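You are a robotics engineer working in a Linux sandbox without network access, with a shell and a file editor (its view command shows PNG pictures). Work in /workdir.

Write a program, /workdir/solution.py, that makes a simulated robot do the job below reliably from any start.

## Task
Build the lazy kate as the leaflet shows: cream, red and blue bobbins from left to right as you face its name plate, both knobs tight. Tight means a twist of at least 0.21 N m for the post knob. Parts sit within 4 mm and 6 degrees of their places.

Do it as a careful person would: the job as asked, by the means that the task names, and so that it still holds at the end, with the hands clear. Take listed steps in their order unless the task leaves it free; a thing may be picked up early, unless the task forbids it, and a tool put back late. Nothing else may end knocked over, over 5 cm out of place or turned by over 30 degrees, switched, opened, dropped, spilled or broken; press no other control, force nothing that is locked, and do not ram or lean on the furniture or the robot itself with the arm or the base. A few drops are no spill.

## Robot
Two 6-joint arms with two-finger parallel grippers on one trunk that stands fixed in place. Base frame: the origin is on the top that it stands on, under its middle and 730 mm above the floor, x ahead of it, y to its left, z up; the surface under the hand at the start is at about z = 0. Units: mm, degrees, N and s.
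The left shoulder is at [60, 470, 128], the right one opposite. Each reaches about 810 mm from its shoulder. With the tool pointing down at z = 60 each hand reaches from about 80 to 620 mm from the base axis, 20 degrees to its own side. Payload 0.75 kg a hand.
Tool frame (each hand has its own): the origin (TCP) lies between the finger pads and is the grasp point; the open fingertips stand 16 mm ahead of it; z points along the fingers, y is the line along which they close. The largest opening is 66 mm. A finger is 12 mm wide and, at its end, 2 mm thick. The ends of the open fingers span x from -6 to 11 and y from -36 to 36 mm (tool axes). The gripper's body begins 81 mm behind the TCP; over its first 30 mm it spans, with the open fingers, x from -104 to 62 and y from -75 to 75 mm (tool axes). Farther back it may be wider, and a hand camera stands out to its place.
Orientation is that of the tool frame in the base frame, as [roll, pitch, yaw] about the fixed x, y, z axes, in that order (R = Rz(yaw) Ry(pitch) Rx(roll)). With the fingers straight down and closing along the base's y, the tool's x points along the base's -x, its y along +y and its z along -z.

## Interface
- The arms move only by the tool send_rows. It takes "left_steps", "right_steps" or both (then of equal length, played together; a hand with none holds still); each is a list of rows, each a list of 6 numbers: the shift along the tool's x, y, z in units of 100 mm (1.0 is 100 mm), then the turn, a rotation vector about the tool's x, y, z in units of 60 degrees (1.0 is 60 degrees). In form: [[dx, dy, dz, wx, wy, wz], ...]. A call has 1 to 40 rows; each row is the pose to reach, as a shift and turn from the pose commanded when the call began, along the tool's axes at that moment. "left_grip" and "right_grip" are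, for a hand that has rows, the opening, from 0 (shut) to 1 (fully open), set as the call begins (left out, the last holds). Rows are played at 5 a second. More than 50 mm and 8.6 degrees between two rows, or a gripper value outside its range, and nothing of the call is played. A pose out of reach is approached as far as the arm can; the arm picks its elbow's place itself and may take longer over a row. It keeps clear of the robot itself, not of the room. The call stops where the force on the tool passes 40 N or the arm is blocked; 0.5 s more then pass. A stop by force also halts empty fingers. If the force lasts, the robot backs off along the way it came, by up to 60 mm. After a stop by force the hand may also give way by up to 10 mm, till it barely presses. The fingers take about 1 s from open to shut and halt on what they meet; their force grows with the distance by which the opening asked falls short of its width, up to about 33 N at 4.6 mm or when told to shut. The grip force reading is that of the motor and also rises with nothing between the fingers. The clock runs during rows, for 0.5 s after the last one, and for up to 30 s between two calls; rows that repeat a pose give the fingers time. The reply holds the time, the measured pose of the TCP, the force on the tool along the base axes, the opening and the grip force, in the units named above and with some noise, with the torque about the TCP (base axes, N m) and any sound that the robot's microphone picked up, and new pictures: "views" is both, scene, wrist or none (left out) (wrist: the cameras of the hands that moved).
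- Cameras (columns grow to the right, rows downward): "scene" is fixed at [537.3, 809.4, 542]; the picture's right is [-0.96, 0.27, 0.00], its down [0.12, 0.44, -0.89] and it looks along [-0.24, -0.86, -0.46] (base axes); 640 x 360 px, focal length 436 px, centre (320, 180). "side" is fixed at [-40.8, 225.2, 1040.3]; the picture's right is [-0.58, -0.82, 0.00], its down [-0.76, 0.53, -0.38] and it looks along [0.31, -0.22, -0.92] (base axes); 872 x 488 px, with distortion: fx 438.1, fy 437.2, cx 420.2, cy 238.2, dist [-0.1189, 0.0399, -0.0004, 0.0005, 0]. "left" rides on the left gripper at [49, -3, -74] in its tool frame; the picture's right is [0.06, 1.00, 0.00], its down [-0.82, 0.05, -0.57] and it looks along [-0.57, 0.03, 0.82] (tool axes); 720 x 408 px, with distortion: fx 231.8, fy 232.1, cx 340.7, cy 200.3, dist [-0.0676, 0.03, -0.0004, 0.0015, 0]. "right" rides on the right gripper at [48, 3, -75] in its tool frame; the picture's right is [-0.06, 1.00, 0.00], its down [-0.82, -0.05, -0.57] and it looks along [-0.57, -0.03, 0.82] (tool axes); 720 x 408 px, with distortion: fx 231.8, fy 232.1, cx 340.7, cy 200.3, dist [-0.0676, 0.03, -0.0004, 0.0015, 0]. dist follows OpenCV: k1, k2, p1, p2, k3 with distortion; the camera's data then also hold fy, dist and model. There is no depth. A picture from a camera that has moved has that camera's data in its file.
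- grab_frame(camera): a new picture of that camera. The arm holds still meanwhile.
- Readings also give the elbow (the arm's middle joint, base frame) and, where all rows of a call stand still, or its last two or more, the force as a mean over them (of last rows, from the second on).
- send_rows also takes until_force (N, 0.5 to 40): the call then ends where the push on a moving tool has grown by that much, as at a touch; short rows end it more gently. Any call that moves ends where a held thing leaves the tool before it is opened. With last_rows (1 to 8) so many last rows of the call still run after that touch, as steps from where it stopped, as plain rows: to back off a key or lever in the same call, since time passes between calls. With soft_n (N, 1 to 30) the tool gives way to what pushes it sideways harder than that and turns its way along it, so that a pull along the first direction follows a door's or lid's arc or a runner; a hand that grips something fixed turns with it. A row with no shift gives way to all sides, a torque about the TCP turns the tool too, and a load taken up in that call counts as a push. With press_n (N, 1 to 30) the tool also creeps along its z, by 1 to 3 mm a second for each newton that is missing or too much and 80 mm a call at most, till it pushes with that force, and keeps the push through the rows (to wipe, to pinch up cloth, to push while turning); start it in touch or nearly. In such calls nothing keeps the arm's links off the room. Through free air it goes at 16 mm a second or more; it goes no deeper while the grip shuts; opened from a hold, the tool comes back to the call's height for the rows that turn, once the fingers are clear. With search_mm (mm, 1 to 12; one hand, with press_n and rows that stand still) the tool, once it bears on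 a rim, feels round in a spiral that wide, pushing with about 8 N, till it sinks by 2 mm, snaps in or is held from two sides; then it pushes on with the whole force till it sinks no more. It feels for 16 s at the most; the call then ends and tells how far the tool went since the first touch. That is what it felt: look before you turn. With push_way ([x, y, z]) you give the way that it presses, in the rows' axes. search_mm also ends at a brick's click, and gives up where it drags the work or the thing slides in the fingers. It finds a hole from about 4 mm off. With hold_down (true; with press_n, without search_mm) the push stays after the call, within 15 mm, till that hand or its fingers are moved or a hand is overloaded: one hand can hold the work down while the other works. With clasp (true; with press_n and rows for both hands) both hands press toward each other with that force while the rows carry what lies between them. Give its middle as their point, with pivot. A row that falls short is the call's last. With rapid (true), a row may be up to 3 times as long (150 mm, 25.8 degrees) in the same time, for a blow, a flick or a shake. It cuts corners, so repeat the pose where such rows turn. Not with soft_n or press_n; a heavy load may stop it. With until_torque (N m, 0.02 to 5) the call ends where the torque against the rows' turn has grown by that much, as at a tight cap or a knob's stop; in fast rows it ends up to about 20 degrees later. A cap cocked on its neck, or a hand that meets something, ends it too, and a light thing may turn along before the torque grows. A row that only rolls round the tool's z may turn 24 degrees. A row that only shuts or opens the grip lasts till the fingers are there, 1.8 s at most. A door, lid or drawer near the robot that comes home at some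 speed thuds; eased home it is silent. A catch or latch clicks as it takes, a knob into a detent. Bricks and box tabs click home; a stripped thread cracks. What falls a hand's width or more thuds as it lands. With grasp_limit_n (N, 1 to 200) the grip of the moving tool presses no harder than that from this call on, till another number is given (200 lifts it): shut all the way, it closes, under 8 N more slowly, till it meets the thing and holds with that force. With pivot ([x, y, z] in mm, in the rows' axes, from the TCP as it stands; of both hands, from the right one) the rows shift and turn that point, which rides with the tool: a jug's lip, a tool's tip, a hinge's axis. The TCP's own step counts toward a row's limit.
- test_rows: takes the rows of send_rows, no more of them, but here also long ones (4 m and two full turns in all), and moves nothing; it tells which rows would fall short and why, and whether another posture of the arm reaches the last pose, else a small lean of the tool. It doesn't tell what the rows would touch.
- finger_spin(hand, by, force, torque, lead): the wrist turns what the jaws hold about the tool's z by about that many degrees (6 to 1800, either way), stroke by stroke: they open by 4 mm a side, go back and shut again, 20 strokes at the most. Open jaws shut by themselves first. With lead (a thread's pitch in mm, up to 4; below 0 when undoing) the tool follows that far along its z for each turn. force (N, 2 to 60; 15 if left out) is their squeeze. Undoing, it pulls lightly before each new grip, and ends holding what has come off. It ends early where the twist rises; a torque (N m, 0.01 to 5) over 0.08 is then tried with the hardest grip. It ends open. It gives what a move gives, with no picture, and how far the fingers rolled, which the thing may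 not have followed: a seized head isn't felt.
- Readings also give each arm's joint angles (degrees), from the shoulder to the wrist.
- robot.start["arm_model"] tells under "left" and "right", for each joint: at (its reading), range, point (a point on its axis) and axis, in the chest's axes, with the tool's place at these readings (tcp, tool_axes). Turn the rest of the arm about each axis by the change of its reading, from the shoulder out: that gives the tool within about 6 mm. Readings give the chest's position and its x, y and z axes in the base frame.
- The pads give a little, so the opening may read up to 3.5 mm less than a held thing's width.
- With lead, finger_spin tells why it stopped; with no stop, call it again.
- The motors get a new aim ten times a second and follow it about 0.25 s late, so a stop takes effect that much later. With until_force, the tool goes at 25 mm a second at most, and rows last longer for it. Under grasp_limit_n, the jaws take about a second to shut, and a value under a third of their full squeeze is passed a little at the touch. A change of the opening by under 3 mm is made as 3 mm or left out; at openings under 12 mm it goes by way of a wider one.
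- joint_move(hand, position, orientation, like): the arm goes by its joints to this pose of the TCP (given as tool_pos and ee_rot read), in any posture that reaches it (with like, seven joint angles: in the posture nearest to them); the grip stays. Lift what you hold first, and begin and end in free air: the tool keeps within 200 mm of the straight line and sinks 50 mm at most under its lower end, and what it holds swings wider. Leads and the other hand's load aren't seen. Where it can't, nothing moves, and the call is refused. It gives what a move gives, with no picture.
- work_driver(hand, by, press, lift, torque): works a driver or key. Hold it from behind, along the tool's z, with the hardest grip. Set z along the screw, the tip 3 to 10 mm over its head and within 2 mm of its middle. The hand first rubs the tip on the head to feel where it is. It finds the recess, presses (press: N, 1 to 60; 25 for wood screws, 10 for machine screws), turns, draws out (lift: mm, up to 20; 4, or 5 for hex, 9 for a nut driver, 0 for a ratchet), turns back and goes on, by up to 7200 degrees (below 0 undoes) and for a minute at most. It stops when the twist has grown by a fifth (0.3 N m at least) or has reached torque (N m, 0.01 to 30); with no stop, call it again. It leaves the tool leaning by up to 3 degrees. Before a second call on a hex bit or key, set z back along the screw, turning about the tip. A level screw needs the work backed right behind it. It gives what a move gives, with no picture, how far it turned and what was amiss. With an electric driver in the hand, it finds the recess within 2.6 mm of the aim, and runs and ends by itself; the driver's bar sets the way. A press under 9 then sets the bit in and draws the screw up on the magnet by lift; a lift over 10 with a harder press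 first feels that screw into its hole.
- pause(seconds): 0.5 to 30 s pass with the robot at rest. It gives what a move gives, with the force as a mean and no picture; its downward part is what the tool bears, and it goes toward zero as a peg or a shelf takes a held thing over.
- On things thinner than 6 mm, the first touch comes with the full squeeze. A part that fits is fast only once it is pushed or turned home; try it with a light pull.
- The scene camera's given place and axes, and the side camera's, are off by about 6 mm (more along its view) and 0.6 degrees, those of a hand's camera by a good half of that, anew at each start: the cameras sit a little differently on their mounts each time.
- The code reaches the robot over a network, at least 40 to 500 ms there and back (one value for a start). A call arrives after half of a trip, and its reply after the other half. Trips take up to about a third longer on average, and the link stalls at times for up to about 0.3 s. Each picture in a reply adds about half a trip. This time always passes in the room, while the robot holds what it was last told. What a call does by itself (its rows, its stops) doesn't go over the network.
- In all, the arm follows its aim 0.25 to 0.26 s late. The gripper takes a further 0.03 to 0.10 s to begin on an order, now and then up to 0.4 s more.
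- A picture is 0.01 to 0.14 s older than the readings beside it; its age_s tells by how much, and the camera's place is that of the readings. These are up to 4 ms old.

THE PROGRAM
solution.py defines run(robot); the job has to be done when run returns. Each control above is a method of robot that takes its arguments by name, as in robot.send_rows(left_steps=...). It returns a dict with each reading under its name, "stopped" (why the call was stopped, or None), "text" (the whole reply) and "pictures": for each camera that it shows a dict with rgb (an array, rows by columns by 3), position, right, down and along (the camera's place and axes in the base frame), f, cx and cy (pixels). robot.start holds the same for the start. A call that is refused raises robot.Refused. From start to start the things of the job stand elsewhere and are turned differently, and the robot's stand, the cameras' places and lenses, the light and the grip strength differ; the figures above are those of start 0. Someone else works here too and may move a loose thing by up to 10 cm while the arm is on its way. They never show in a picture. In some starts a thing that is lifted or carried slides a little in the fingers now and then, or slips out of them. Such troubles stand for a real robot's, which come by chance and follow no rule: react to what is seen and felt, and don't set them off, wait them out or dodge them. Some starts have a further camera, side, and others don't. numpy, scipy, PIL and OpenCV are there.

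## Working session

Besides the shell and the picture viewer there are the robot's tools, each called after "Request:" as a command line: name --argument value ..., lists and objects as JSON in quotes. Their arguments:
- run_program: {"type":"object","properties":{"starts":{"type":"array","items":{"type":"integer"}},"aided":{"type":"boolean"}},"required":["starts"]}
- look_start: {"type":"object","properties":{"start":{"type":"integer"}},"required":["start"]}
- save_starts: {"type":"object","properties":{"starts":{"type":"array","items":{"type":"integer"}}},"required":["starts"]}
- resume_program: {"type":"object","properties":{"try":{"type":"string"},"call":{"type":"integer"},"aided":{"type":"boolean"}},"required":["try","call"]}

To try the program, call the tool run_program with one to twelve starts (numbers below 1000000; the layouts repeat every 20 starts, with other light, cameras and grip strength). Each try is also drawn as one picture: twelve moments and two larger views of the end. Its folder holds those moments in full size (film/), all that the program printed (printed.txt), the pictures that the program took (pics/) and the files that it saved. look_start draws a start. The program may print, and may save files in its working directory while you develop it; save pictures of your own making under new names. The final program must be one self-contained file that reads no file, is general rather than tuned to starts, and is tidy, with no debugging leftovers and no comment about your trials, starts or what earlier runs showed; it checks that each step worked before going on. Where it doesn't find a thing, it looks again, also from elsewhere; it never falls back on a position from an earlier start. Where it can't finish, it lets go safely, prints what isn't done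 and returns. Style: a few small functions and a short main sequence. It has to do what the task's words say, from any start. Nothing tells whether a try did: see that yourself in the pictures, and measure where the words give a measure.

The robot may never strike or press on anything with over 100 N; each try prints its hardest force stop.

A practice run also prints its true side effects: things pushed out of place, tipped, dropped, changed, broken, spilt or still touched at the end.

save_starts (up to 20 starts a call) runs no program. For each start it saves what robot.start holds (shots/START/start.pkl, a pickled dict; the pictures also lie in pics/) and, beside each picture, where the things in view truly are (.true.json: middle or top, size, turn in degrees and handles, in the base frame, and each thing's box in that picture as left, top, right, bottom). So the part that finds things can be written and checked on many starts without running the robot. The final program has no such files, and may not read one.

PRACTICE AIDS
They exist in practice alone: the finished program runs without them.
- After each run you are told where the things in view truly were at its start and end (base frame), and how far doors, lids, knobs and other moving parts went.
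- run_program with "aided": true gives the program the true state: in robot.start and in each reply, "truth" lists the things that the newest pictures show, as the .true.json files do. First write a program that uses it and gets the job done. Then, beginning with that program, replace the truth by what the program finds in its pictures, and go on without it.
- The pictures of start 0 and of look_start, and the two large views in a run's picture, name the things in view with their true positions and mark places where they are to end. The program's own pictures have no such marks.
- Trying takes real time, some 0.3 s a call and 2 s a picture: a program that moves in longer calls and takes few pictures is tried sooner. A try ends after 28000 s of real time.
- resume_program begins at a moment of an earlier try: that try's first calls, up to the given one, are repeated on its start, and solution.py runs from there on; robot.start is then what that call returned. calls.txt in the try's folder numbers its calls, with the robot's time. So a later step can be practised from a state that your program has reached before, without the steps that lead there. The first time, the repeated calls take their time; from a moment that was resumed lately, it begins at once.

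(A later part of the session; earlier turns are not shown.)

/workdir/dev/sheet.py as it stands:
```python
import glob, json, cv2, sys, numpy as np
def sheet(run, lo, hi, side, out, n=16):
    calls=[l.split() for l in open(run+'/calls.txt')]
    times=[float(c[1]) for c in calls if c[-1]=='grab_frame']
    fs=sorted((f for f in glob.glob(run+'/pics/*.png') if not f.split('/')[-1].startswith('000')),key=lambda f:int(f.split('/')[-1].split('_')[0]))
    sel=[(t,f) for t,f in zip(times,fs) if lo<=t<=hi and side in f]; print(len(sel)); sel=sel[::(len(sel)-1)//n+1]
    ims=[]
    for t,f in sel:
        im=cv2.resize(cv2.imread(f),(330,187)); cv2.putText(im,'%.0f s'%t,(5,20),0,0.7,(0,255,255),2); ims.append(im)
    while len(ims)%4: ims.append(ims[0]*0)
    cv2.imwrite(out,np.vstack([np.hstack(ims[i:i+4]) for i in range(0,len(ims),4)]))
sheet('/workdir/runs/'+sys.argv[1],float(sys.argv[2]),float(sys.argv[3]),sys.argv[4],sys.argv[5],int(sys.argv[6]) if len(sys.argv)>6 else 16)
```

View /tmp/a.png

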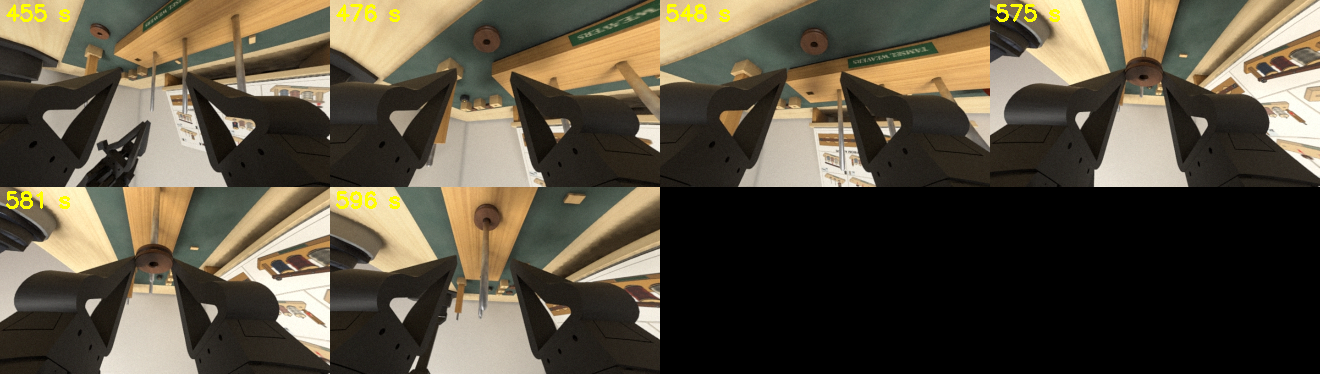

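View /tmp/b.png

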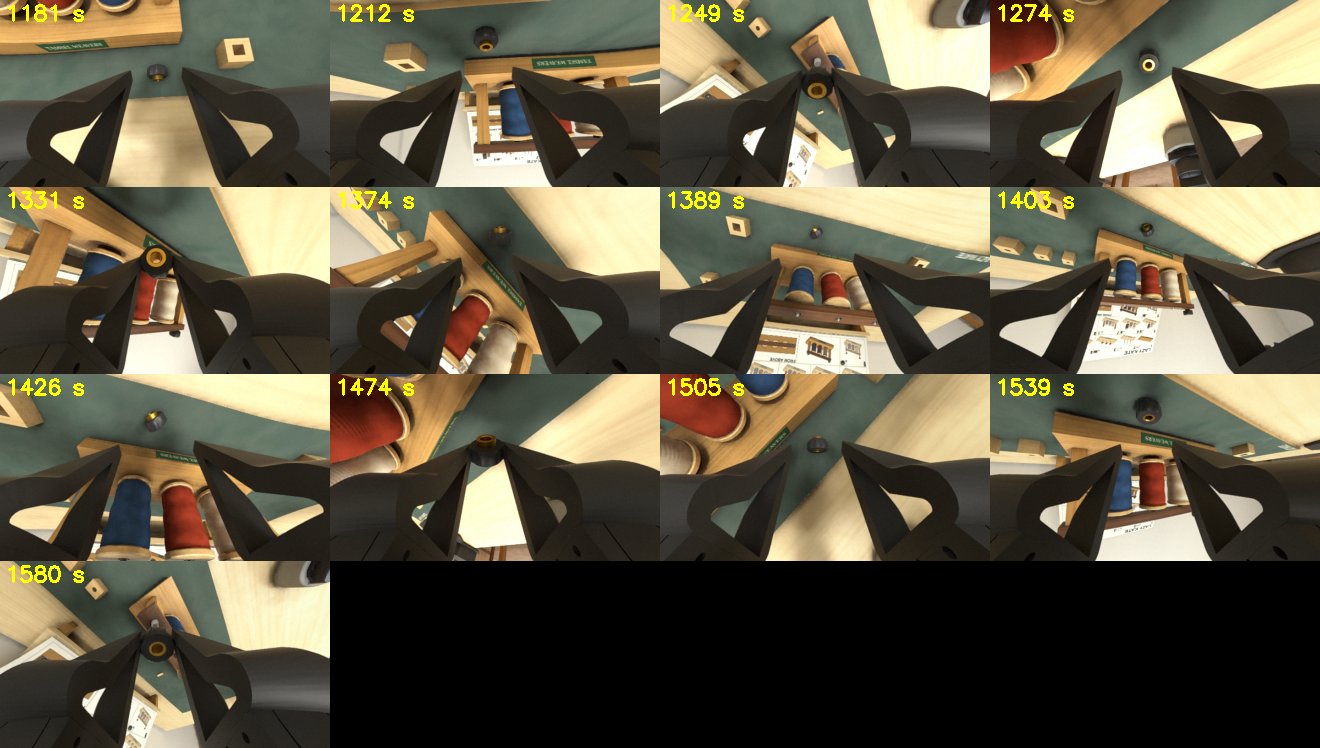

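Request:
run_program --starts '[4020,7302,15547,23869,40110,88234,130456,271838,314161,505044,777006,912353]'

```text
start 4020: the program ran to its end; ended at 1380 s after 708 calls; force stops 0; side effects: none; picture: runs/030_start4020/film.png
truly, at the start (base frame, mm): steel rod middle [395.0, -205.0, 86.0], turned -90.0 degrees; brake whorl middle [162.0, 99.0, 11.0], turned -91.0 degrees; cream yarn bobbin middle [290.0, 315.0, 55.0], turned -90.0 degrees; steel rod middle [395.0, -265.0, 86.0], turned -90.0 degrees; brake whorl middle [248.0, -277.0, 14.0], turned 130.0 degrees; red yarn bobbin middle [349.0, 236.0, 55.0], turned -9.0 degrees; steel rod middle [395.0, -325.0, 86.0], turned -90.0 degrees; brake whorl middle [328.0, -267.0, 14.0], turned 55.0 degrees; blue yarn bobbin middle [449.0, 351.0, 55.0], turned 61.0 degrees; post middle [225.0, 250.0, 91.0], turned -90.0 degrees; post middle [225.0, -210.0, 91.0], turned -90.0 degrees; top rail middle [455.0, -220.0, 16.0], turned -94.0 degrees; post knob middle [222.0, 297.0, 18.0], turned -78.0 degrees; post knob middle [310.0, -174.0, 18.0], turned -113.0 degrees; lazy kate base middle [305.0, 20.0, 26.0], turned -90.0 degrees; lazy kate kit board middle [335.0, 20.0, 19.0], turned -90.0 degrees
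truly, at the end (base frame, mm): steel rod middle [305.0, -52.0, 93.0], turned -75.0 degrees; brake whorl middle [305.0, 92.0, 47.0], turned 62.0 degrees; cream yarn bobbin middle [305.0, 91.0, 98.0], turned -109.0 degrees; steel rod middle [305.0, 20.0, 93.0], turned -59.0 degrees; brake whorl middle [305.0, -52.0, 47.0], turned 85.0 degrees; red yarn bobbin middle [305.0, 20.0, 98.0], turned -37.0 degrees; steel rod middle [305.0, 92.0, 93.0], turned -48.0 degrees; brake whorl middle [305.0, 20.0, 47.0], turned -2.0 degrees; blue yarn bobbin middle [304.0, -52.0, 98.0], turned 38.0 degrees; post middle [305.0, 152.0, 100.0], turned -91.0 degrees; post middle [305.0, -112.0, 100.0], turned -92.0 degrees; top rail middle [304.0, 19.0, 159.0], turned -90.0 degrees; post knob middle [305.0, 152.0, 175.0], turned -91.0 degrees; post knob middle [304.0, -112.0, 175.0], turned 143.0 degrees
Trying again: the left arm was stopped: stopped in row 4 (left hand): the held thing left the tool; the commanded pose is now the measured one.
A knob is tight at 0.31 N m.
Trying again: the right arm was stopped: stopped in row 5 (right hand): the held thing left the tool; the commanded pose is now the measured one.
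A knob is tight at 0.32 N m.
The lazy kate is built, and both knobs are tight.

start 7302: the program ran to its end; ended at 2909 s after 1501 calls; force stops 0; side effects: none; picture: runs/030_start7302/film.png
truly, at the start (base frame, mm): steel rod middle [395.0, -205.0, 86.0], turned -90.0 degrees; brake whorl middle [440.0, -261.0, 14.0], turned 174.0 degrees; cream yarn bobbin middle [290.0, 315.0, 55.0], turned -90.0 degrees; steel rod middle [395.0, -265.0, 86.0], turned -90.0 degrees; brake whorl middle [422.0, -389.0, 14.0], turned 65.0 degrees; red yarn bobbin middle [385.0, 298.0, 55.0], turned 46.0 degrees; steel rod middle [395.0, -325.0, 86.0], turned -90.0 degrees; brake whorl middle [263.0, -372.0, 14.0], turned 65.0 degrees; blue yarn bobbin middle [440.0, 405.0, 55.0], turned 83.0 degrees; post middle [225.0, 250.0, 91.0], turned -90.0 degrees; post middle [225.0, -210.0, 91.0], turned -90.0 degrees; top rail middle [430.0, 20.0, 22.0], turned -90.0 degrees; post knob middle [223.0, 398.0, 18.0], turned -114.0 degrees; post knob middle [332.0, -332.0, 18.0], turned 165.0 degrees; lazy kate base middle [305.0, 20.0, 26.0], turned -90.0 degrees; lazy kate kit board middle [335.0, 20.0, 19.0], turned -90.0 degrees
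truly, at the end (base frame, mm): steel rod middle [305.0, -52.0, 93.0], turned -75.0 degrees; brake whorl middle [305.0, -52.0, 47.0], turned -120.0 degrees; cream yarn bobbin middle [306.0, 91.0, 98.0], turned -102.0 degrees; steel rod middle [305.0, 20.0, 93.0], turned -74.0 degrees; brake whorl middle [305.0, 92.0, 47.0], turned 3.0 degrees; red yarn bobbin middle [306.0, 20.0, 98.0], turned -3.0 degrees; steel rod middle [305.0, 92.0, 93.0], turned -37.0 degrees; blue yarn bobbin middle [305.0, -52.0, 98.0], turned 34.0 degrees; post middle [305.0, 152.0, 100.0], turned -92.0 degrees; post middle [305.0, -112.0, 100.0], turned -92.0 degrees; top rail middle [306.0, 20.0, 159.0], turned -90.0 degrees; post knob middle [305.0, 152.0, 175.0], turned -180.0 degrees; post knob middle [305.0, -113.0, 175.0], turned 106.0 degrees
Trying again: the red bobbin does not go into its place.
Trying again: the red bobbin does not go into its place.
Trying again: the left arm was stopped: stopped in row 12 (left hand): the held thing left the tool; the commanded pose is now the measured one.
Trying again: the red bobbin does not go into its place.
Trying again: the left arm was stopped: stopped in row 6 (left hand): the held thing left the tool; the commanded pose is now the measured one.
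Trying again: the red bobbin does not go into its place.
A knob is tight at 0.36 N m.
Trying again: the knob is not in the right hand.
Trying again: the knob is not where it was.
Trying again: the knob is not where it was.
Trying again: the knob is not in the right hand.
A knob is tight at 0.31 N m.
The lazy kate is built, and both knobs are tight.

start 15547: the program ran to its end; ended at 1519 s after 791 calls; force stops 0; side effects: none; picture: runs/030_start15547/film.png
truly, at the start (base frame, mm): steel rod middle [395.0, -205.0, 86.0], turned -90.0 degrees; brake whorl middle [158.0, -189.0, 10.0], turned -76.0 degrees; cream yarn bobbin middle [305.0, 347.0, 55.0], turned -74.0 degrees; steel rod middle [395.0, -265.0, 86.0], turned -90.0 degrees; brake whorl middle [475.0, -383.0, 14.0], turned 29.0 degrees; red yarn bobbin middle [390.0, 253.0, 55.0], turned 10.0 degrees; steel rod middle [395.0, -325.0, 86.0], turned -90.0 degrees; brake whorl middle [442.0, -266.0, 14.0], turned -21.0 degrees; blue yarn bobbin middle [395.0, 383.0, 55.0], turned -49.0 degrees; post middle [225.0, 250.0, 91.0], turned -90.0 degrees; post middle [225.0, -210.0, 91.0], turned -90.0 degrees; top rail middle [489.0, 54.0, 16.0], turned -95.0 degrees; post knob middle [180.0, 309.0, 18.0], turned 28.0 degrees; post knob middle [300.0, -246.0, 18.0], turned -21.0 degrees; lazy kate base middle [305.0, 20.0, 26.0], turned -90.0 degrees; lazy kate kit board middle [335.0, 20.0, 19.0], turned -90.0 degrees
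truly, at the end (base frame, mm): steel rod middle [305.0, -52.0, 93.0], turned -74.0 degrees; brake whorl middle [305.0, 92.0, 47.0], turned -83.0 degrees; cream yarn bobbin middle [305.0, 92.0, 98.0], turned -105.0 degrees; steel rod middle [305.0, 20.0, 93.0], turned -71.0 degrees; brake whorl middle [305.0, 20.0, 47.0], turned -53.0 degrees; red yarn bobbin middle [304.0, 20.0, 98.0], turned -12.0 degrees; steel rod middle [305.0, 92.0, 93.0], turned -46.0 degrees; brake whorl middle [304.0, -52.0, 47.0], turned 127.0 degrees; blue yarn bobbin middle [305.0, -51.0, 98.0], turned -127.0 degrees; post middle [305.0, 152.0, 100.0], turned -92.0 degrees; post middle [305.0, -112.0, 100.0], turned -92.0 degrees; top rail middle [305.0, 20.0, 159.0], turned -90.0 degrees; post knob middle [305.0, 151.0, 175.0], turned -4.0 degrees; post knob middle [305.0, -111.0, 175.0], turned -19.0 degrees
Trying again: the left arm was stopped: stopped in row 6 (left hand): the held thing left the tool; the commanded pose is now the measured one.
Trying again: the left arm was stopped: stopped in row 11 (left hand): the held thing left the tool; the commanded pose is now the measured one.
Trying again: the knob is not where it was.
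A knob is tight at 0.30 N m.
A knob is tight at 0.31 N m.
The lazy kate is built, and both knobs are tight.

start 23869: the program ran to its end; ended at 1461 s after 673 calls; force stops 0; side effects: none; picture: runs/030_start23869/film.png
truly, at the start (base frame, mm): steel rod middle [395.0, -205.0, 86.0], turned -90.0 degrees; brake whorl middle [450.0, -375.0, 14.0], turned 66.0 degrees; cream yarn bobbin middle [318.0, 265.0, 55.0], turned 68.0 degrees; steel rod middle [395.0, -265.0, 86.0], turned -90.0 degrees; brake whorl middle [370.0, -423.0, 13.0], turned 15.0 degrees; red yarn bobbin middle [450.0, 223.0, 55.0], turned 131.0 degrees; steel rod middle [395.0, -325.0, 86.0], turned -90.0 degrees; brake whorl middle [450.0, -313.0, 14.0], turned -95.0 degrees; blue yarn bobbin middle [383.0, 422.0, 55.0], turned 76.0 degrees; post middle [225.0, 250.0, 91.0], turned -90.0 degrees; post middle [225.0, -210.0, 91.0], turned -90.0 degrees; top rail middle [464.0, -9.0, 19.0], turned -99.0 degrees; post knob middle [261.0, 355.0, 18.0], turned -27.0 degrees; post knob middle [221.0, -62.0, 18.0], turned -3.0 degrees; lazy kate base middle [305.0, 20.0, 26.0], turned -90.0 degrees; lazy kate kit board middle [335.0, 20.0, 19.0], turned -90.0 degrees
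truly, at the end (base frame, mm): steel rod middle [305.0, -52.0, 93.0], turned -75.0 degrees; brake whorl middle [304.0, 20.0, 47.0], turned 113.0 degrees; cream yarn bobbin middle [306.0, 92.0, 98.0], turned 78.0 degrees; steel rod middle [305.0, 20.0, 93.0], turned -50.0 degrees; brake whorl middle [305.0, 92.0, 47.0], turned 121.0 degrees; red yarn bobbin middle [305.0, 19.0, 98.0], turned 89.0 degrees; steel rod middle [305.0, 92.0, 93.0], turned -45.0 degrees; brake whorl middle [304.0, -52.0, 47.0], turned -38.0 degrees; blue yarn bobbin middle [305.0, -52.0, 98.0], turned 33.0 degrees; post middle [305.0, 152.0, 100.0], turned -92.0 degrees; post middle [304.0, -112.0, 100.0], turned -92.0 degrees; top rail middle [304.0, 20.0, 159.0], turned -90.0 degrees; post knob middle [304.0, 152.0, 175.0], turned -70.0 degrees; post knob middle [304.0, -112.0, 175.0], turned -93.0 degrees
Trying again: the left arm was stopped: stopped in row 9 (left hand): the held thing left the tool; the commanded pose is now the measured one.
A knob is tight at 0.36 N m.
A knob is tight at 0.31 N m.
The lazy kate is built, and both knobs are tight.

start 40110: the program ran to its end; ended at 1472 s after 659 calls; force stops 0; side effects: none; picture: runs/030_start40110/film.png
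truly, at the start (base frame, mm): steel rod middle [395.0, -205.0, 86.0], turned -90.0 degrees; brake whorl middle [489.0, -43.0, 14.0], turned -37.0 degrees; cream yarn bobbin middle [290.0, 315.0, 55.0], turned -90.0 degrees; steel rod middle [395.0, -265.0, 86.0], turned -90.0 degrees; brake whorl middle [458.0, -243.0, 14.0], turned -105.0 degrees; red yarn bobbin middle [385.0, 257.0, 55.0], turned 144.0 degrees; steel rod middle [395.0, -325.0, 86.0], turned -90.0 degrees; brake whorl middle [270.0, -349.0, 14.0], turned -136.0 degrees; blue yarn bobbin middle [472.0, 344.0, 55.0], turned -116.0 degrees; post middle [225.0, 250.0, 91.0], turned -90.0 degrees; post middle [225.0, -210.0, 91.0], turned -90.0 degrees; top rail middle [430.0, 20.0, 22.0], turned -90.0 degrees; post knob middle [205.0, 402.0, 18.0], turned 85.0 degrees; post knob middle [187.0, -278.0, 18.0], turned -54.0 degrees; lazy kate base middle [305.0, 20.0, 26.0], turned -90.0 degrees; lazy kate kit board middle [335.0, 20.0, 19.0], turned -90.0 degrees
truly, at the end (base frame, mm): steel rod middle [305.0, -52.0, 93.0], turned -59.0 degrees; brake whorl middle [305.0, 20.0, 47.0], turned -39.0 degrees; cream yarn bobbin middle [305.0, 91.0, 98.0], turned -115.0 degrees; steel rod middle [305.0, 20.0, 93.0], turned -63.0 degrees; brake whorl middle [305.0, 92.0, 47.0], turned 146.0 degrees; red yarn bobbin middle [305.0, 19.0, 98.0], turned 125.0 degrees; steel rod middle [305.0, 92.0, 93.0], turned -56.0 degrees; brake whorl middle [305.0, -52.0, 47.0], turned 52.0 degrees; blue yarn bobbin middle [305.0, -52.0, 98.0], turned -134.0 degrees; post middle [305.0, 152.0, 100.0], turned -92.0 degrees; post middle [305.0, -112.0, 100.0], turned -92.0 degrees; top rail middle [305.0, 21.0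, 159.0], turned -90.0 degrees; post knob middle [305.0, 152.0, 175.0], turned 1.0 degrees; post knob middle [305.0, -112.0, 175.0], turned -84.0 degrees
Trying again: the left arm was stopped: stopped in row 5 (left hand): the held thing left the tool; the commanded pose is now the measured one.
A knob is tight at 0.31 N m.
A knob is tight at 0.32 N m.
The lazy kate is built, and both knobs are tight.

start 88234: the program ran to its end; ended at 1469 s after 757 calls; force stops 0; side effects: none; picture: runs/030_start88234/film.png
truly, at the start (base frame, mm): steel rod middle [395.0, -205.0, 86.0], turned -90.0 degrees; brake whorl middle [341.0, -276.0, 14.0], turned 77.0 degrees; cream yarn bobbin middle [290.0, 315.0, 55.0], turned -90.0 degrees; steel rod middle [395.0, -265.0, 86.0], turned -90.0 degrees; brake whorl middle [491.0, -51.0, 14.0], turned -84.0 degrees; red yarn bobbin middle [405.0, 232.0, 55.0], turned -141.0 degrees; steel rod middle [395.0, -325.0, 86.0], turned -90.0 degrees; brake whorl middle [200.0, -77.0, 14.0], turned -136.0 degrees; blue yarn bobbin middle [404.0, 426.0, 55.0], turned -54.0 degrees; post middle [225.0, 250.0, 91.0], turned -90.0 degrees; post middle [225.0, -210.0, 91.0], turned -90.0 degrees; top rail middle [419.0, 7.0, 22.0], turned -100.0 degrees; post knob middle [261.0, 384.0, 18.0], turned 43.0 degrees; post knob middle [160.0, -307.0, 11.0], turned -1.0 degrees; lazy kate base middle [305.0, 20.0, 26.0], turned -90.0 degrees; lazy kate kit board middle [335.0, 20.0, 19.0], turned -90.0 degrees
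truly, at the end (base frame, mm): steel rod middle [305.0, -52.0, 93.0], turned -75.0 degrees; brake whorl middle [305.0, -52.0, 47.0], turned 159.0 degrees; cream yarn bobbin middle [305.0, 91.0, 98.0], turned -66.0 degrees; steel rod middle [305.0, 20.0, 93.0], turned -72.0 degrees; brake whorl middle [305.0, 20.0, 47.0], turned -77.0 degrees; red yarn bobbin middle [306.0, 21.0, 98.0], turned 177.0 degrees; steel rod middle [305.0, 92.0, 93.0], turned -34.0 degrees; brake whorl middle [305.0, 92.0, 47.0], turned -117.0 degrees; blue yarn bobbin middle [305.0, -51.0, 98.0], turned -135.0 degrees; post middle [305.0, 152.0, 100.0], turned -93.0 degrees; post middle [305.0, -112.0, 100.0], turned -92.0 degrees; top rail middle [306.0, 20.0, 159.0], turned -90.0 degrees; post knob middle [305.0, 152.0, 175.0], turned -18.0 degrees; post knob middle [305.0, -111.0, 175.0], turned -70.0 degrees
Trying again: the left arm was stopped: stopped in row 6 (left hand): the held thing left the tool; the commanded pose is now the measured one.
Trying again: the left arm was stopped: stopped in row 6 (left hand): the held thing left the tool; the commanded pose is now the measured one.
A knob is tight at 0.33 N m.
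A knob is tight at 0.31 N m.
The lazy kate is built, and both knobs are tight.

start 130456: the program ran to its end; ended at 1382 s after 662 calls; force stops 0; side effects: none; picture: runs/030_start130456/film.png
truly, at the start (base frame, mm): steel rod middle [395.0, -155.0, 86.0], turned -90.0 degrees; brake whorl middle [216.0, 132.0, 14.0], turned -10.0 degrees; cream yarn bobbin middle [259.0, 392.0, 55.0], turned -118.0 degrees; steel rod middle [395.0, -215.0, 86.0], turned -90.0 degrees; brake whorl middle [488.0, -177.0, 14.0], turned 57.0 degrees; red yarn bobbin middle [395.0, 310.0, 55.0], turned -19.0 degrees; steel rod middle [395.0, -275.0, 86.0], turned -90.0 degrees; brake whorl middle [329.0, -386.0, 10.0], turned 77.0 degrees; blue yarn bobbin middle [384.0, 500.0, 55.0], turned -164.0 degrees; post middle [225.0, 300.0, 91.0], turned -90.0 degrees; post middle [225.0, -160.0, 91.0], turned -90.0 degrees; top rail middle [430.0, 70.0, 22.0], turned -90.0 degrees; post knob middle [171.0, 351.0, 18.0], turned 100.0 degrees; post knob middle [248.0, -281.0, 18.0], turned 87.0 degrees; lazy kate base middle [305.0, 70.0, 26.0], turned -90.0 degrees; lazy kate kit board middle [335.0, 70.0, 19.0], turned -90.0 degrees
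truly, at the end (base frame, mm): steel rod middle [305.0, -2.0, 93.0], turned -74.0 degrees; brake whorl middle [304.0, 142.0, 47.0], turned -34.0 degrees; cream yarn bobbin middle [305.0, 142.0, 98.0], turned -155.0 degrees; steel rod middle [305.0, 70.0, 93.0], turned -58.0 degrees; red yarn bobbin middle [305.0, 70.0, 98.0], turned -60.0 degrees; steel rod middle [305.0, 142.0, 93.0], turned -118.0 degrees; brake whorl middle [304.0, -2.0, 47.0], turned -134.0 degrees; blue yarn bobbin middle [305.0, -2.0, 98.0], turned 109.0 degrees; post middle [305.0, 202.0, 100.0], turned -91.0 degrees; post middle [305.0, -62.0, 100.0], turned -93.0 degrees; top rail middle [306.0, 69.0, 159.0], turned -90.0 degrees; post knob middle [305.0, 202.0, 175.0], turned -179.0 degrees; post knob middle [305.0, -62.0, 175.0], turned 63.0 degrees; lazy kate base middle [305.0, 70.0, 26.0], turned -90.0 degrees
A knob is tight at 0.32 N m.
A knob is tight at 0.30 N m.
The lazy kate is built, and both knobs are tight.

start 271838: the program ran to its end; ended at 1731 s after 753 calls; force stops 0; side effects: none; picture: runs/030_start271838/film.png
truly, at the start (base frame, mm): steel rod middle [395.0, -205.0, 86.0], turned -90.0 degrees; brake whorl middle [466.0, -216.0, 14.0], turned -141.0 degrees; cream yarn bobbin middle [257.0, 363.0, 55.0], turned -140.0 degrees; steel rod middle [395.0, -265.0, 86.0], turned -90.0 degrees; brake whorl middle [164.0, 19.0, 12.0], turned 5.0 degrees; red yarn bobbin middle [439.0, 293.0, 55.0], turned 81.0 degrees; steel rod middle [395.0, -325.0, 86.0], turned -90.0 degrees; brake whorl middle [362.0, -426.0, 12.0], turned -3.0 degrees; blue yarn bobbin middle [401.0, 400.0, 55.0], turned -32.0 degrees; post middle [225.0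, 250.0, 91.0], turned -90.0 degrees; post middle [225.0, -210.0, 91.0], turned -90.0 degrees; top rail middle [430.0, 20.0, 22.0], turned -90.0 degrees; post knob middle [155.0, 344.0, 9.0], turned -85.0 degrees; post knob middle [197.0, -85.0, 18.0], turned -32.0 degrees; lazy kate base middle [305.0, 20.0, 26.0], turned -90.0 degrees; lazy kate kit board middle [335.0, 20.0, 19.0], turned -90.0 degrees
truly, at the end (base frame, mm): steel rod middle [305.0, -52.0, 93.0], turned -71.0 degrees; brake whorl middle [305.0, -52.0, 47.0], turned -55.0 degrees; cream yarn bobbin middle [306.0, 91.0, 98.0], turned -106.0 degrees; steel rod middle [305.0, 20.0, 93.0], turned -69.0 degrees; brake whorl middle [305.0, 91.0, 47.0], turned 51.0 degrees; red yarn bobbin middle [305.0, 20.0, 98.0], turned 30.0 degrees; steel rod middle [305.0, 92.0, 93.0], turned -45.0 degrees; blue yarn bobbin middle [304.0, -53.0, 98.0], turned -32.0 degrees; post middle [305.0, 152.0, 100.0], turned -92.0 degrees; post middle [305.0, -112.0, 100.0], turned -92.0 degrees; top rail middle [305.0, 21.0, 159.0], turned -90.0 degrees; post knob middle [305.0, -112.0, 175.0], turned 21.0 degrees; post knob middle [305.0, 152.0, 175.0], turned 30.0 degrees
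Trying again: the knob is not where it was.
A knob is tight at 0.33 N m.
A knob is tight at 0.30 N m.
The lazy kate is built, and both knobs are tight.

start 314161: the program ran to its end; ended at 1420 s after 686 calls; force stops 0; side effects: none; picture: runs/030_start314161/film.png
truly, at the start (base frame, mm): steel rod middle [395.0, -205.0, 86.0], turned -90.0 degrees; brake whorl middle [254.0, -312.0, 14.0], turned -101.0 degrees; cream yarn bobbin middle [288.0, 343.0, 55.0], turned 101.0 degrees; steel rod middle [395.0, -265.0, 86.0], turned -90.0 degrees; brake whorl middle [400.0, -414.0, 14.0], turned 13.0 degrees; red yarn bobbin middle [471.0, 298.0, 55.0], turned 79.0 degrees; steel rod middle [395.0, -325.0, 86.0], turned -90.0 degrees; brake whorl middle [482.0, -298.0, 14.0], turned 84.0 degrees; blue yarn bobbin middle [329.0, 529.0, 27.0], turned -10.0 degrees; post middle [225.0, 250.0, 91.0], turned -90.0 degrees; post middle [225.0, -210.0, 91.0], turned -90.0 degrees; top rail middle [459.0, 96.0, 16.0], turned 84.0 degrees; post knob middle [196.0, 350.0, 18.0], turned 100.0 degrees; post knob middle [159.0, -198.0, 13.0], turned 95.0 degrees; lazy kate base middle [305.0, 20.0, 26.0], turned -90.0 degrees; lazy kate kit board middle [335.0, 20.0, 19.0], turned -90.0 degrees
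truly, at the end (base frame, mm): steel rod middle [305.0, -52.0, 93.0], turned -76.0 degrees; cream yarn bobbin middle [305.0, 92.0, 98.0], turned 49.0 degrees; steel rod middle [305.0, 20.0, 93.0], turned -75.0 degrees; brake whorl middle [305.0, 20.0, 47.0], turned -37.0 degrees; red yarn bobbin middle [305.0, 19.0, 98.0], turned 16.0 degrees; steel rod middle [305.0, 92.0, 93.0], turned -70.0 degrees; brake whorl middle [305.0, 92.0, 47.0], turned 4.0 degrees; blue yarn bobbin middle [305.0, -52.0, 98.0], turned 29.0 degrees; post middle [305.0, 153.0, 100.0], turned -91.0 degrees; post middle [305.0, -112.0, 100.0], turned -92.0 degrees; top rail middle [305.0, 20.0, 159.0], turned -90.0 degrees; post knob middle [304.0, 153.0, 175.0], turned 78.0 degrees; post knob middle [304.0, -112.0, 175.0], turned 105.0 degrees
Trying again: the cream bobbin is not where it was.
A knob is tight at 0.34 N m.
A knob is tight at 0.31 N m.
The lazy kate is built, and both knobs are tight.

start 505044: the program ran to its end; ended at 1286 s after 668 calls; force stops 0; side effects: none; picture: runs/030_start505044/film.png
truly, at the start (base frame, mm): steel rod middle [395.0, -205.0, 86.0], turned -90.0 degrees; brake whorl middle [181.0, 34.0, 14.0], turned -153.0 degrees; cream yarn bobbin middle [290.0, 315.0, 55.0], turned -90.0 degrees; steel rod middle [395.0, -265.0, 86.0], turned -90.0 degrees; brake whorl middle [195.0, -272.0, 14.0], turned -101.0 degrees; red yarn bobbin middle [331.0, 226.0, 55.0], turned -80.0 degrees; steel rod middle [395.0, -325.0, 86.0], turned -90.0 degrees; brake whorl middle [213.0, -112.0, 14.0], turned -103.0 degrees; blue yarn bobbin middle [416.0, 363.0, 55.0], turned 81.0 degrees; post middle [225.0, 250.0, 91.0], turned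 -90.0 degrees; post middle [225.0, -210.0, 91.0], turned -90.0 degrees; top rail middle [491.0, 249.0, 16.0], turned -89.0 degrees; post knob middle [201.0, 293.0, 18.0], turned 33.0 degrees; post knob middle [157.0, -330.0, 13.0], turned 78.0 degrees; lazy kate base middle [305.0, 20.0, 26.0], turned -90.0 degrees; lazy kate kit board middle [335.0, 20.0, 19.0], turned -90.0 degrees
truly, at the end (base frame, mm): steel rod middle [305.0, -52.0, 93.0], turned -63.0 degrees; brake whorl middle [305.0, 92.0, 47.0], turned -168.0 degrees; cream yarn bobbin middle [306.0, 91.0, 98.0], turned -108.0 degrees; steel rod middle [305.0, 20.0, 93.0], turned -48.0 degrees; brake whorl middle [305.0, -52.0, 47.0], turned 142.0 degrees; red yarn bobbin middle [305.0, 19.0, 98.0], turned -116.0 degrees; steel rod middle [305.0, 92.0, 93.0], turned -46.0 degrees; brake whorl middle [305.0, 20.0, 47.0], turned -72.0 degrees; blue yarn bobbin middle [305.0, -52.0, 98.0], turned -1.0 degrees; post middle [305.0, 152.0, 100.0], turned -93.0 degrees; post middle [305.0, -112.0, 100.0], turned -92.0 degrees; top rail middle [305.0, 20.0, 159.0], turned -90.0 degrees; post knob middle [305.0, 152.0, 175.0], turned -6.0 degrees; post knob middle [305.0, -112.0, 175.0], turned 15.0 degrees
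A knob is tight at 0.30 N m.
A knob is tight at 0.31 N m.
The lazy kate is built, and both knobs are tight.

start 777006: the program ran to its end; ended at 1259 s after 670 calls; force stops 0; side effects: none; picture: runs/030_start777006/film.png
truly, at the start (base frame, mm): steel rod middle [395.0, -155.0, 86.0], turned -90.0 degrees; brake whorl middle [319.0, -359.0, 14.0], turned 139.0 degrees; cream yarn bobbin middle [328.0, 384.0, 55.0], turned -174.0 degrees; steel rod middle [395.0, -215.0, 86.0], turned -90.0 degrees; brake whorl middle [166.0, 10.0, 12.0], turned 83.0 degrees; red yarn bobbin middle [445.0, 319.0, 55.0], turned 80.0 degrees; steel rod middle [395.0, -275.0, 86.0], turned -90.0 degrees; brake whorl middle [454.0, -275.0, 14.0], turned -42.0 degrees; blue yarn bobbin middle [364.0, 486.0, 55.0], turned 0.0 degrees; post middle [225.0, 300.0, 91.0], turned -90.0 degrees; post middle [225.0, -160.0, 91.0], turned -90.0 degrees; top rail middle [506.0, -72.0, 14.0], turned -90.0 degrees; post knob middle [196.0, 358.0, 18.0], turned -143.0 degrees; post knob middle [346.0, -228.0, 18.0], turned -88.0 degrees; lazy kate base middle [305.0, 70.0, 26.0], turned -90.0 degrees; lazy kate kit board middle [335.0, 70.0, 19.0], turned -90.0 degrees
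truly, at the end (base frame, mm): steel rod middle [305.0, 142.0, 93.0], turned 4.0 degrees; brake whorl middle [305.0, -1.0, 47.0], turned -166.0 degrees; cream yarn bobbin middle [306.0, 142.0, 98.0], turned 146.0 degrees; steel rod middle [305.0, -2.0, 93.0], turned -72.0 degrees; brake whorl middle [305.0, 142.0, 47.0], turned 146.0 degrees; red yarn bobbin middle [305.0, 70.0, 98.0], turned 31.0 degrees; steel rod middle [305.0, 70.0, 93.0], turned -48.0 degrees; brake whorl middle [306.0, 71.0, 47.0], turned -166.0 degrees; blue yarn bobbin middle [304.0, -2.0, 98.0], turned -39.0 degrees; post middle [305.0, 202.0, 100.0], turned -92.0 degrees; post middle [305.0, -61.0, 100.0], turned -92.0 degrees; top rail middle [305.0, 70.0, 159.0], turned -90.0 degrees; post knob middle [305.0, 202.0, 175.0], turned 179.0 degrees; post knob middle [305.0, -61.0, 175.0], turned -57.0 degrees; lazy kate base middle [305.0, 70.0, 26.0], turned -90.0 degrees
Trying again: the red bobbin is not where it was.
A knob is tight at 0.34 N m.
A knob is tight at 0.32 N m.
The lazy kate is built, and both knobs are tight.

start 912353: the program ran to its end; ended at 1885 s after 835 calls; force stops 0; side effects: none; picture: runs/030_start912353/film.png
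truly, at the start (base frame, mm): steel rod middle [395.0, -205.0, 86.0], turned -90.0 degrees; brake whorl middle [490.0, -67.0, 14.0], turned 111.0 degrees; cream yarn bobbin middle [327.0, 305.0, 55.0], turned -157.0 degrees; steel rod middle [395.0, -265.0, 86.0], turned -90.0 degrees; brake whorl middle [182.0, -19.0, 14.0], turned 167.0 degrees; red yarn bobbin middle [414.0, 214.0, 55.0], turned 179.0 degrees; steel rod middle [395.0, -325.0, 86.0], turned -90.0 degrees; brake whorl middle [493.0, -330.0, 14.0], turned 24.0 degrees; blue yarn bobbin middle [457.0, 334.0, 55.0], turned -73.0 degrees; post middle [225.0, 250.0, 91.0], turned -90.0 degrees; post middle [225.0, -210.0, 91.0], turned -90.0 degrees; top rail middle [416.0, -13.0, 20.0], turned 98.0 degrees; post knob middle [282.0, 418.0, 18.0], turned 160.0 degrees; post knob middle [134.0, -107.0, 9.0], turned 88.0 degrees; lazy kate base middle [305.0, 20.0, 26.0], turned -90.0 degrees; lazy kate kit board middle [335.0, 20.0, 19.0], turned -90.0 degrees
truly, at the end (base frame, mm): steel rod middle [305.0, -52.0, 93.0], turned -75.0 degrees; cream yarn bobbin middle [305.0, 92.0, 98.0], turned -177.0 degrees; steel rod middle [305.0, 20.0, 93.0], turned -66.0 degrees; brake whorl middle [304.0, 92.0, 47.0], turned 149.0 degrees; red yarn bobbin middle [305.0, 20.0, 98.0], turned 148.0 degrees; steel rod middle [305.0, 92.0, 93.0], turned -56.0 degrees; brake whorl middle [304.0, 20.0, 47.0], turned -64.0 degrees; blue yarn bobbin middle [305.0, -51.0, 98.0], turned -107.0 degrees; post middle [305.0, 152.0, 100.0], turned -92.0 degrees; post middle [305.0, -112.0, 100.0], turned -92.0 degrees; top rail middle [305.0, 20.0, 159.0], turned 90.0 degrees; post knob middle [305.0, 152.0, 175.0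], turned 99.0 degrees; post knob middle [305.0, -112.0, 175.0], turned -168.0 degrees
Trying again: the knob is not in the left hand.
A knob is tight at 0.32 N m.
A knob is tight at 0.31 N m.
The lazy kate is built, and both knobs are tight.
```

```bash
cd /workdir/dev; python3 sheet.py 030_start7302 560 1050 left /tmp/a.png 24; python3 sheet.py 030_start7302 560 1050 right /tmp/b.png 12
```

```text
47
33
```

View /workdir/runs/030_start7302/film.png

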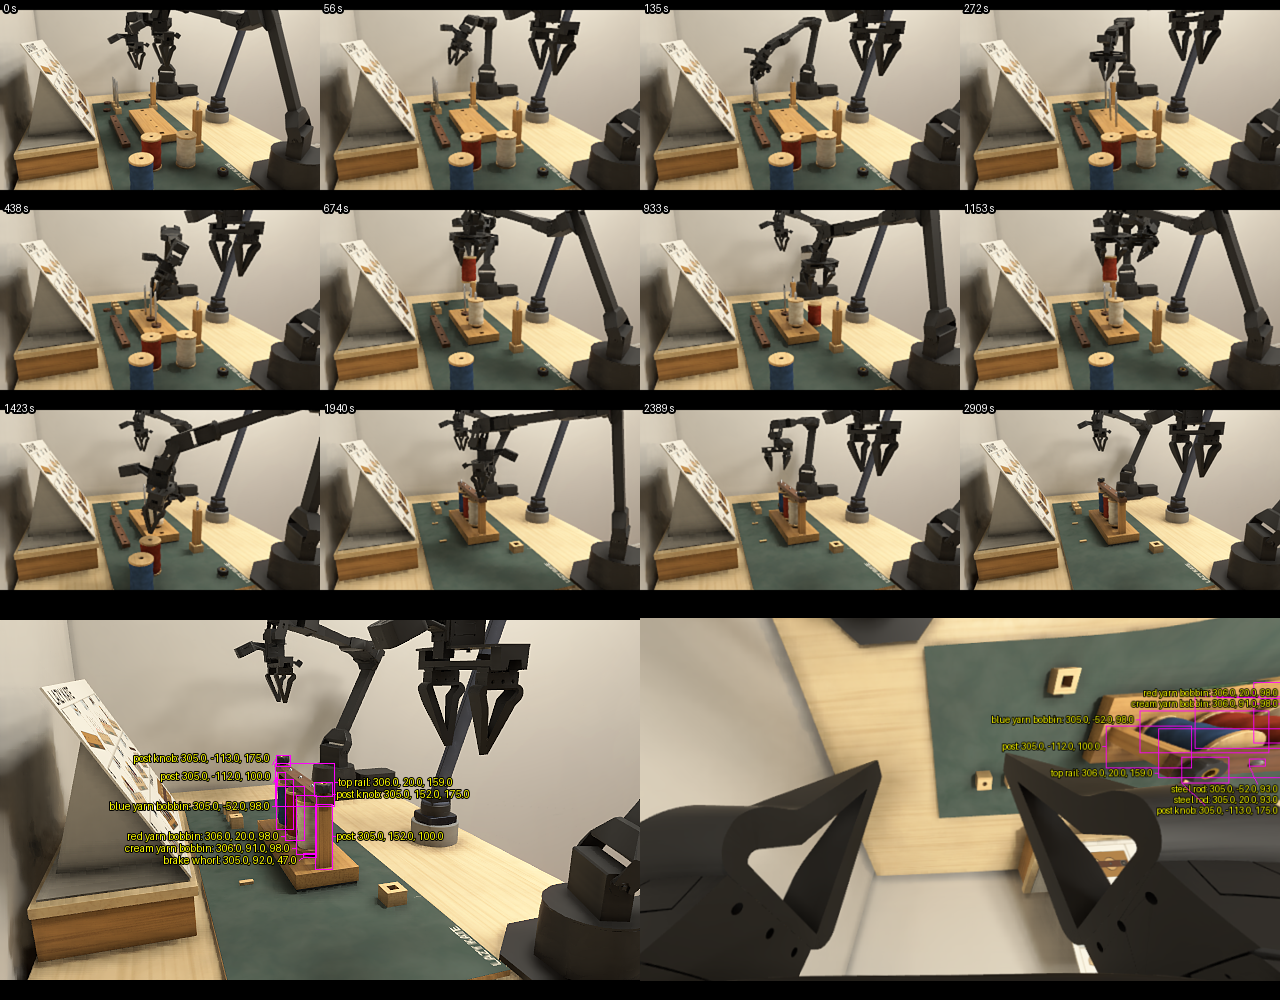

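View /tmp/a.png

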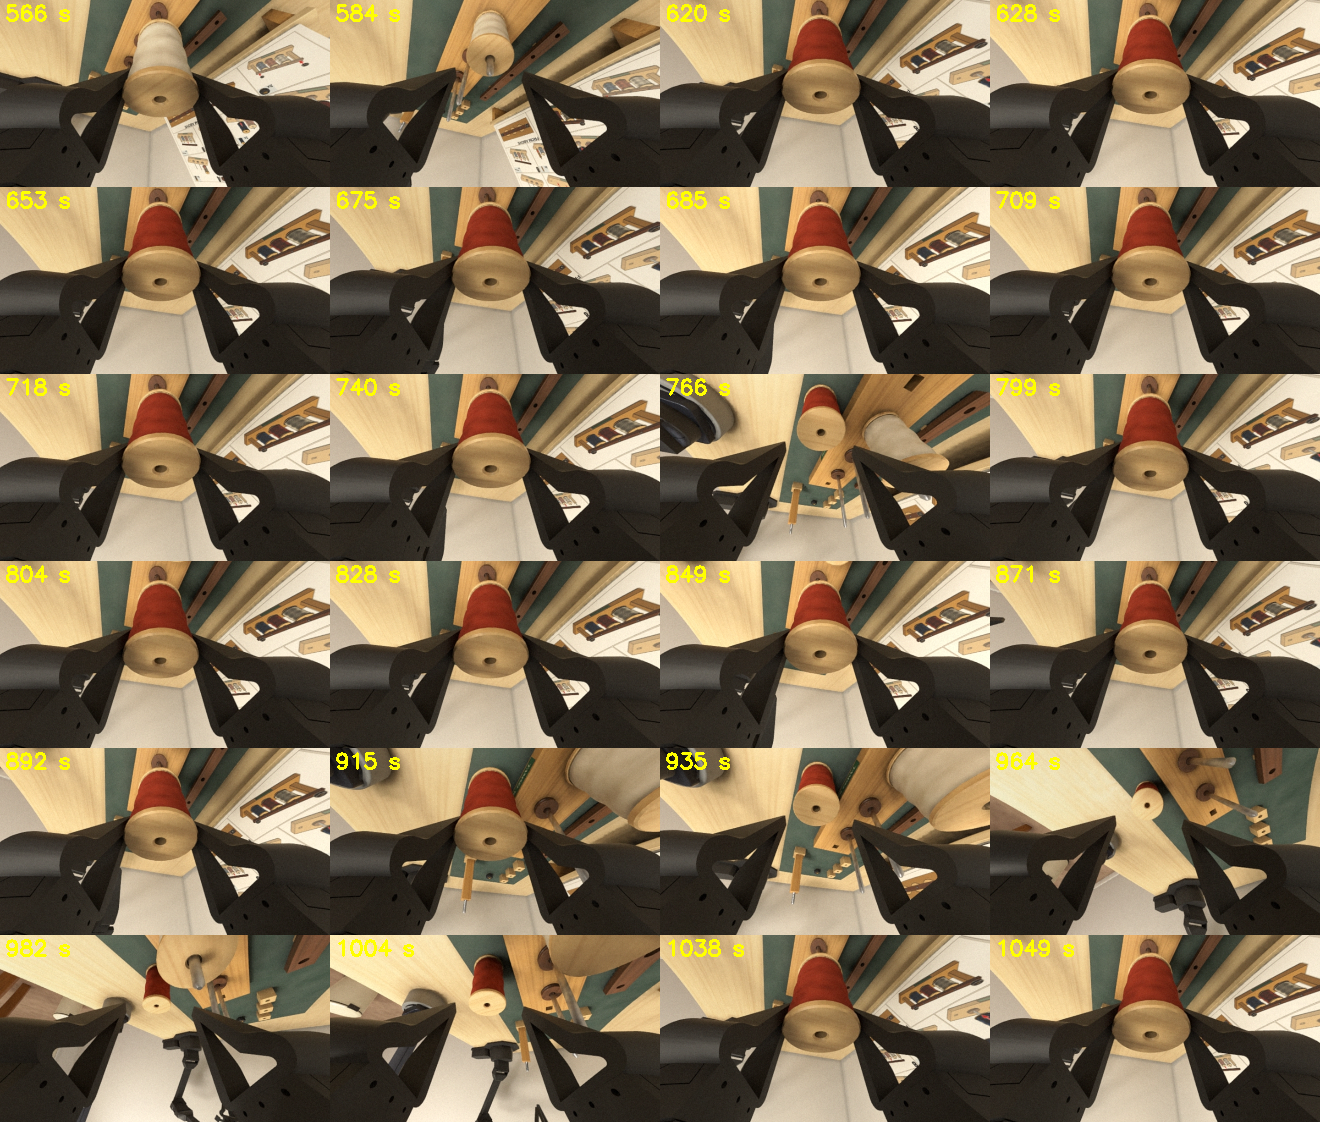

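View /tmp/b.png

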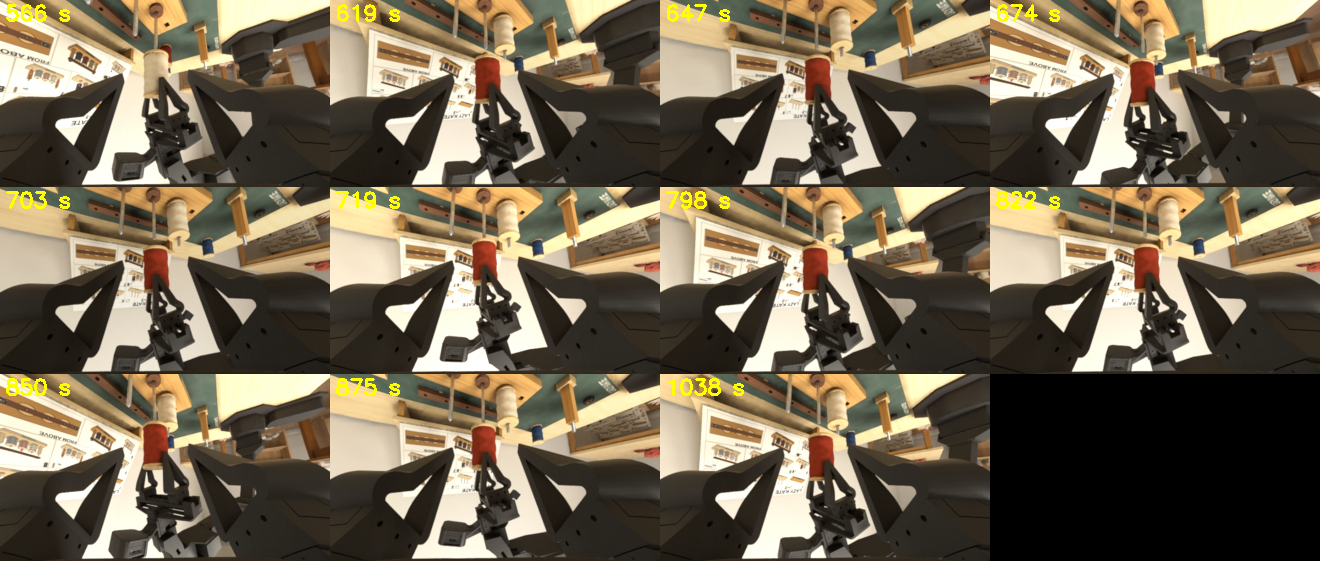

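Request:
save_starts --starts '[7302]'

```text
shots/7302: start.pkl, pics/000_scene.true.json, pics/000_right.true.json, pics/000_left.true.json, pics/000_side.true.json
```

```bash
cd /workdir/runs/030_start7302; awk '$2>540 && $2<1560 {printf "%s", ($4=="grab_frame" ? " [" int($2) "]" : "s")}' calls.txt | fold -w 200; echo; sed -n 1,60p ../../dev/rp.py
```

```text
ssssssss [558] [559]ssss [565] [566]s [568] [568]sssss [583] [583]sss [595]ssssssssss [619] [619]ssss [625] [625]ss [628] [628]sssssss [646] [647]ssss [652] [653]ssss [658] [658]ssssss [674] [674]ssss
 [680] [680]sss [684] [685]sssssss [702] [703]ssss [708] [709]ssss [714] [714]sss [718] [718]ssssss [735] [735]sss [740] [740]sssssss [757]ssss [766]ss [775]ssssssssss [798] [798]ss [802] [802]s [804]
 [804]sssssss [822] [822]ssss [828] [828]ssssss [845] [845]ss [849] [849]ss [852] [852]sssssss [870] [870]ss [874] [874]sssssss [892] [892]ssss [898] [898]sssssss [915]ssss [923]ssss [934]ssssssssss [
960]s [964]sss [976]ss [982]sss [997]ss [1003]ssss [1017]ssssssss [1037] [1037]ssss [1043] [1044]ssss [1049] [1049]sssssss [1067] [1067]ssss [1073] [1073]ssss [1078] [1079]sssssss [1096] [1097]ssss [1
102] [1103]sss [1107] [1107]ssssss [1123] [1124]ssss [1129] [1130]ssss [1135] [1135]sssssss [1153] [1153]ssss [1159] [1159]ssss [1165] [1165]sssssss [1182]ssss [1191]ss [1197]sssssssssss [1225]s [1229
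]ss [1237]s [1241]ss [1250]sssssssssss [1276] [1276]ssss [1282] [1282]s [1284] [1285]ssssss [1301] [1301]s [1304] [1304]ssss [1309] [1310]ssssss [1327] [1327]ssss [1333] [1333]ssss [1338] [1338]ssssss
s [1356] [1357]ssss [1363] [1363]ss [1366] [1366]ssssss [1383] [1383]ssss [1389] [1389]sssssss [1408]ssss [1417]ss [1423]sssssssss [1445] [1446]ssss [1451] [1452]sssssss [1470] [1470]ssss [1476] [1476
]sssssss [1494] [1494]ssss [1500] [1500]ssss [1505] [1506]ssssss [1522] [1522]sss [1527] [1527]sssssss [1545] [1546]ssss [1552] [1552]sss
from devlib import *
exec(source(99))
def say(*a): print(*[round(x, 2) if isinstance(x, float) else x for x in a])
def make_part(n):
    return Bobbin(n.split()[0]) if 'bobbin' in n else dict(rod=Rod, whorl=Whorl, post=Post, rail=Rail, knob=Knob)[n]()
class Replay:
    def __init__(s, run):
        s.L = load(run); s.run = run
    def state(s, call, after=False):
        idx = range(call, len(s.L)) if after else range(call, -1, -1)
        return next(s.L[i][2]['note']['state'] for i in idx if 'state' in s.L[i][2].get('note', {}))
    def reading(s, call): return next(s.L[i][2] for i in range(call, -1, -1) if 'left_ee_rot' in s.L[i][2])
    def bench(s, call, after=False):
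        b = Bench(Fake(s.L[0][2])); st = s.state(call, after)
        b.board.T = b.easel.T = st['board']; b.base.T = st['base']
        for n, T, f in st['parts']:
            p = make_part(n); p.T, p.fitted = T, f; b.parts.append(p)
        for a, d in zip(b.arms, st['arms']):
            a.error, a.green, a.sag, a.way, a.aim, a.grip = d['error'], d['green'], d['sag'], d['way'], d['aim'], d['grip']
            a.load = b.parts[d['load']] if d['load'] is not None else None
            a.read(s.reading(call))
        return b
    def view(s, b, call):
        side, p = list(s.L[call][2]['pictures'].items())[0]
        for a in b.arms: a.read(s.reading(call))
        a = b.arms[side == 'right']
        v = View(a, a.q, dict(p, rgb=rgb(p)), b.other(a).solids() + a.solids()[-2:], 0.25 * (call > s.pics()[15]))
        if __name__ == '__main__' or 'MEM' not in sys.argv: v.rgb = rgb(p)
        return v
    def pics(s, lo=0, hi=9999): return [i for i, e in enumerate(s.L) if e[0] == 'grab_frame' and lo <= i <= hi]
    def survey(s, b): return [s.view(b, i) for i in s.pics()[:16]]
def shot(R, call, name=None, after=True, scale=2, size=(460, 400), plain=False):
    try: b = R.bench(call, after)
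    except StopIteration: b = R.bench(call)
    v = R.view(b, call); loads = [a.load for a in b.arms if a.load]
    im = cv2.resize(v.rgb, None, fx=scale, fy=scale, interpolation=cv2.INTER_CUBIC) if plain else draw(v, [b.base] + b.parts, scale, b.things())
    at = loads[0].T[:3, 3] if loads else v.tool[:3, 3] + v.tool[:3, 2] * 40
    if name is not None: at = np.array(name, float)
    im = crop(v, im, at, *size, scale).copy(); cv2.putText(im, '%s %d' % (R.run[:11], call), (4, 16), 0, 0.5, (255, 255, 0), 1)
    return im
if __name__ == '__main__':
    R = Replay(sys.argv[1]); plain = 'p' in sys.argv[2:]; full = 'f' in sys.argv[2:]; calls = []
    for a in sys.argv[2:]:
        if '-' in a: calls += R.pics(*map(int, a.split('-')))
        elif a.isdigit(): calls.append(int(a))
    sheet([shot(R, c, plain=plain, **(dict(scale=1, size=(720, 408)) if full else {})) for c in calls], min(2 if full else 3, len(calls)))
def why(b, arm, part, T, G, opening):
    """Names the closest obstacle for each key pose."""
    out = []
    named = [(t.name + str(i), pair) for t in b.things(part) for i, pair in enumerate(t.placed())] + [('robot', p) for p in b.other(arm).solids()]
    tool = T @ G
    for P in (tool, backed(tool), shifted(tool, Z * 45)):
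        q = arm.joints(P); S = arm.solids(q, opening)
        d = sorted((Obstacles([pair]).clearance([s], 15), n, k) for n, pair in named for k, s in enumerate(S))[:3]
        out.append(('' if arm.allows(q) else 'LIMIT %s ' % q.round()) + ' '.join('%s/%d:%.1f' % (n, k, c) for c, n, k in d if c < 15))
    return ' | '.join(out)
```

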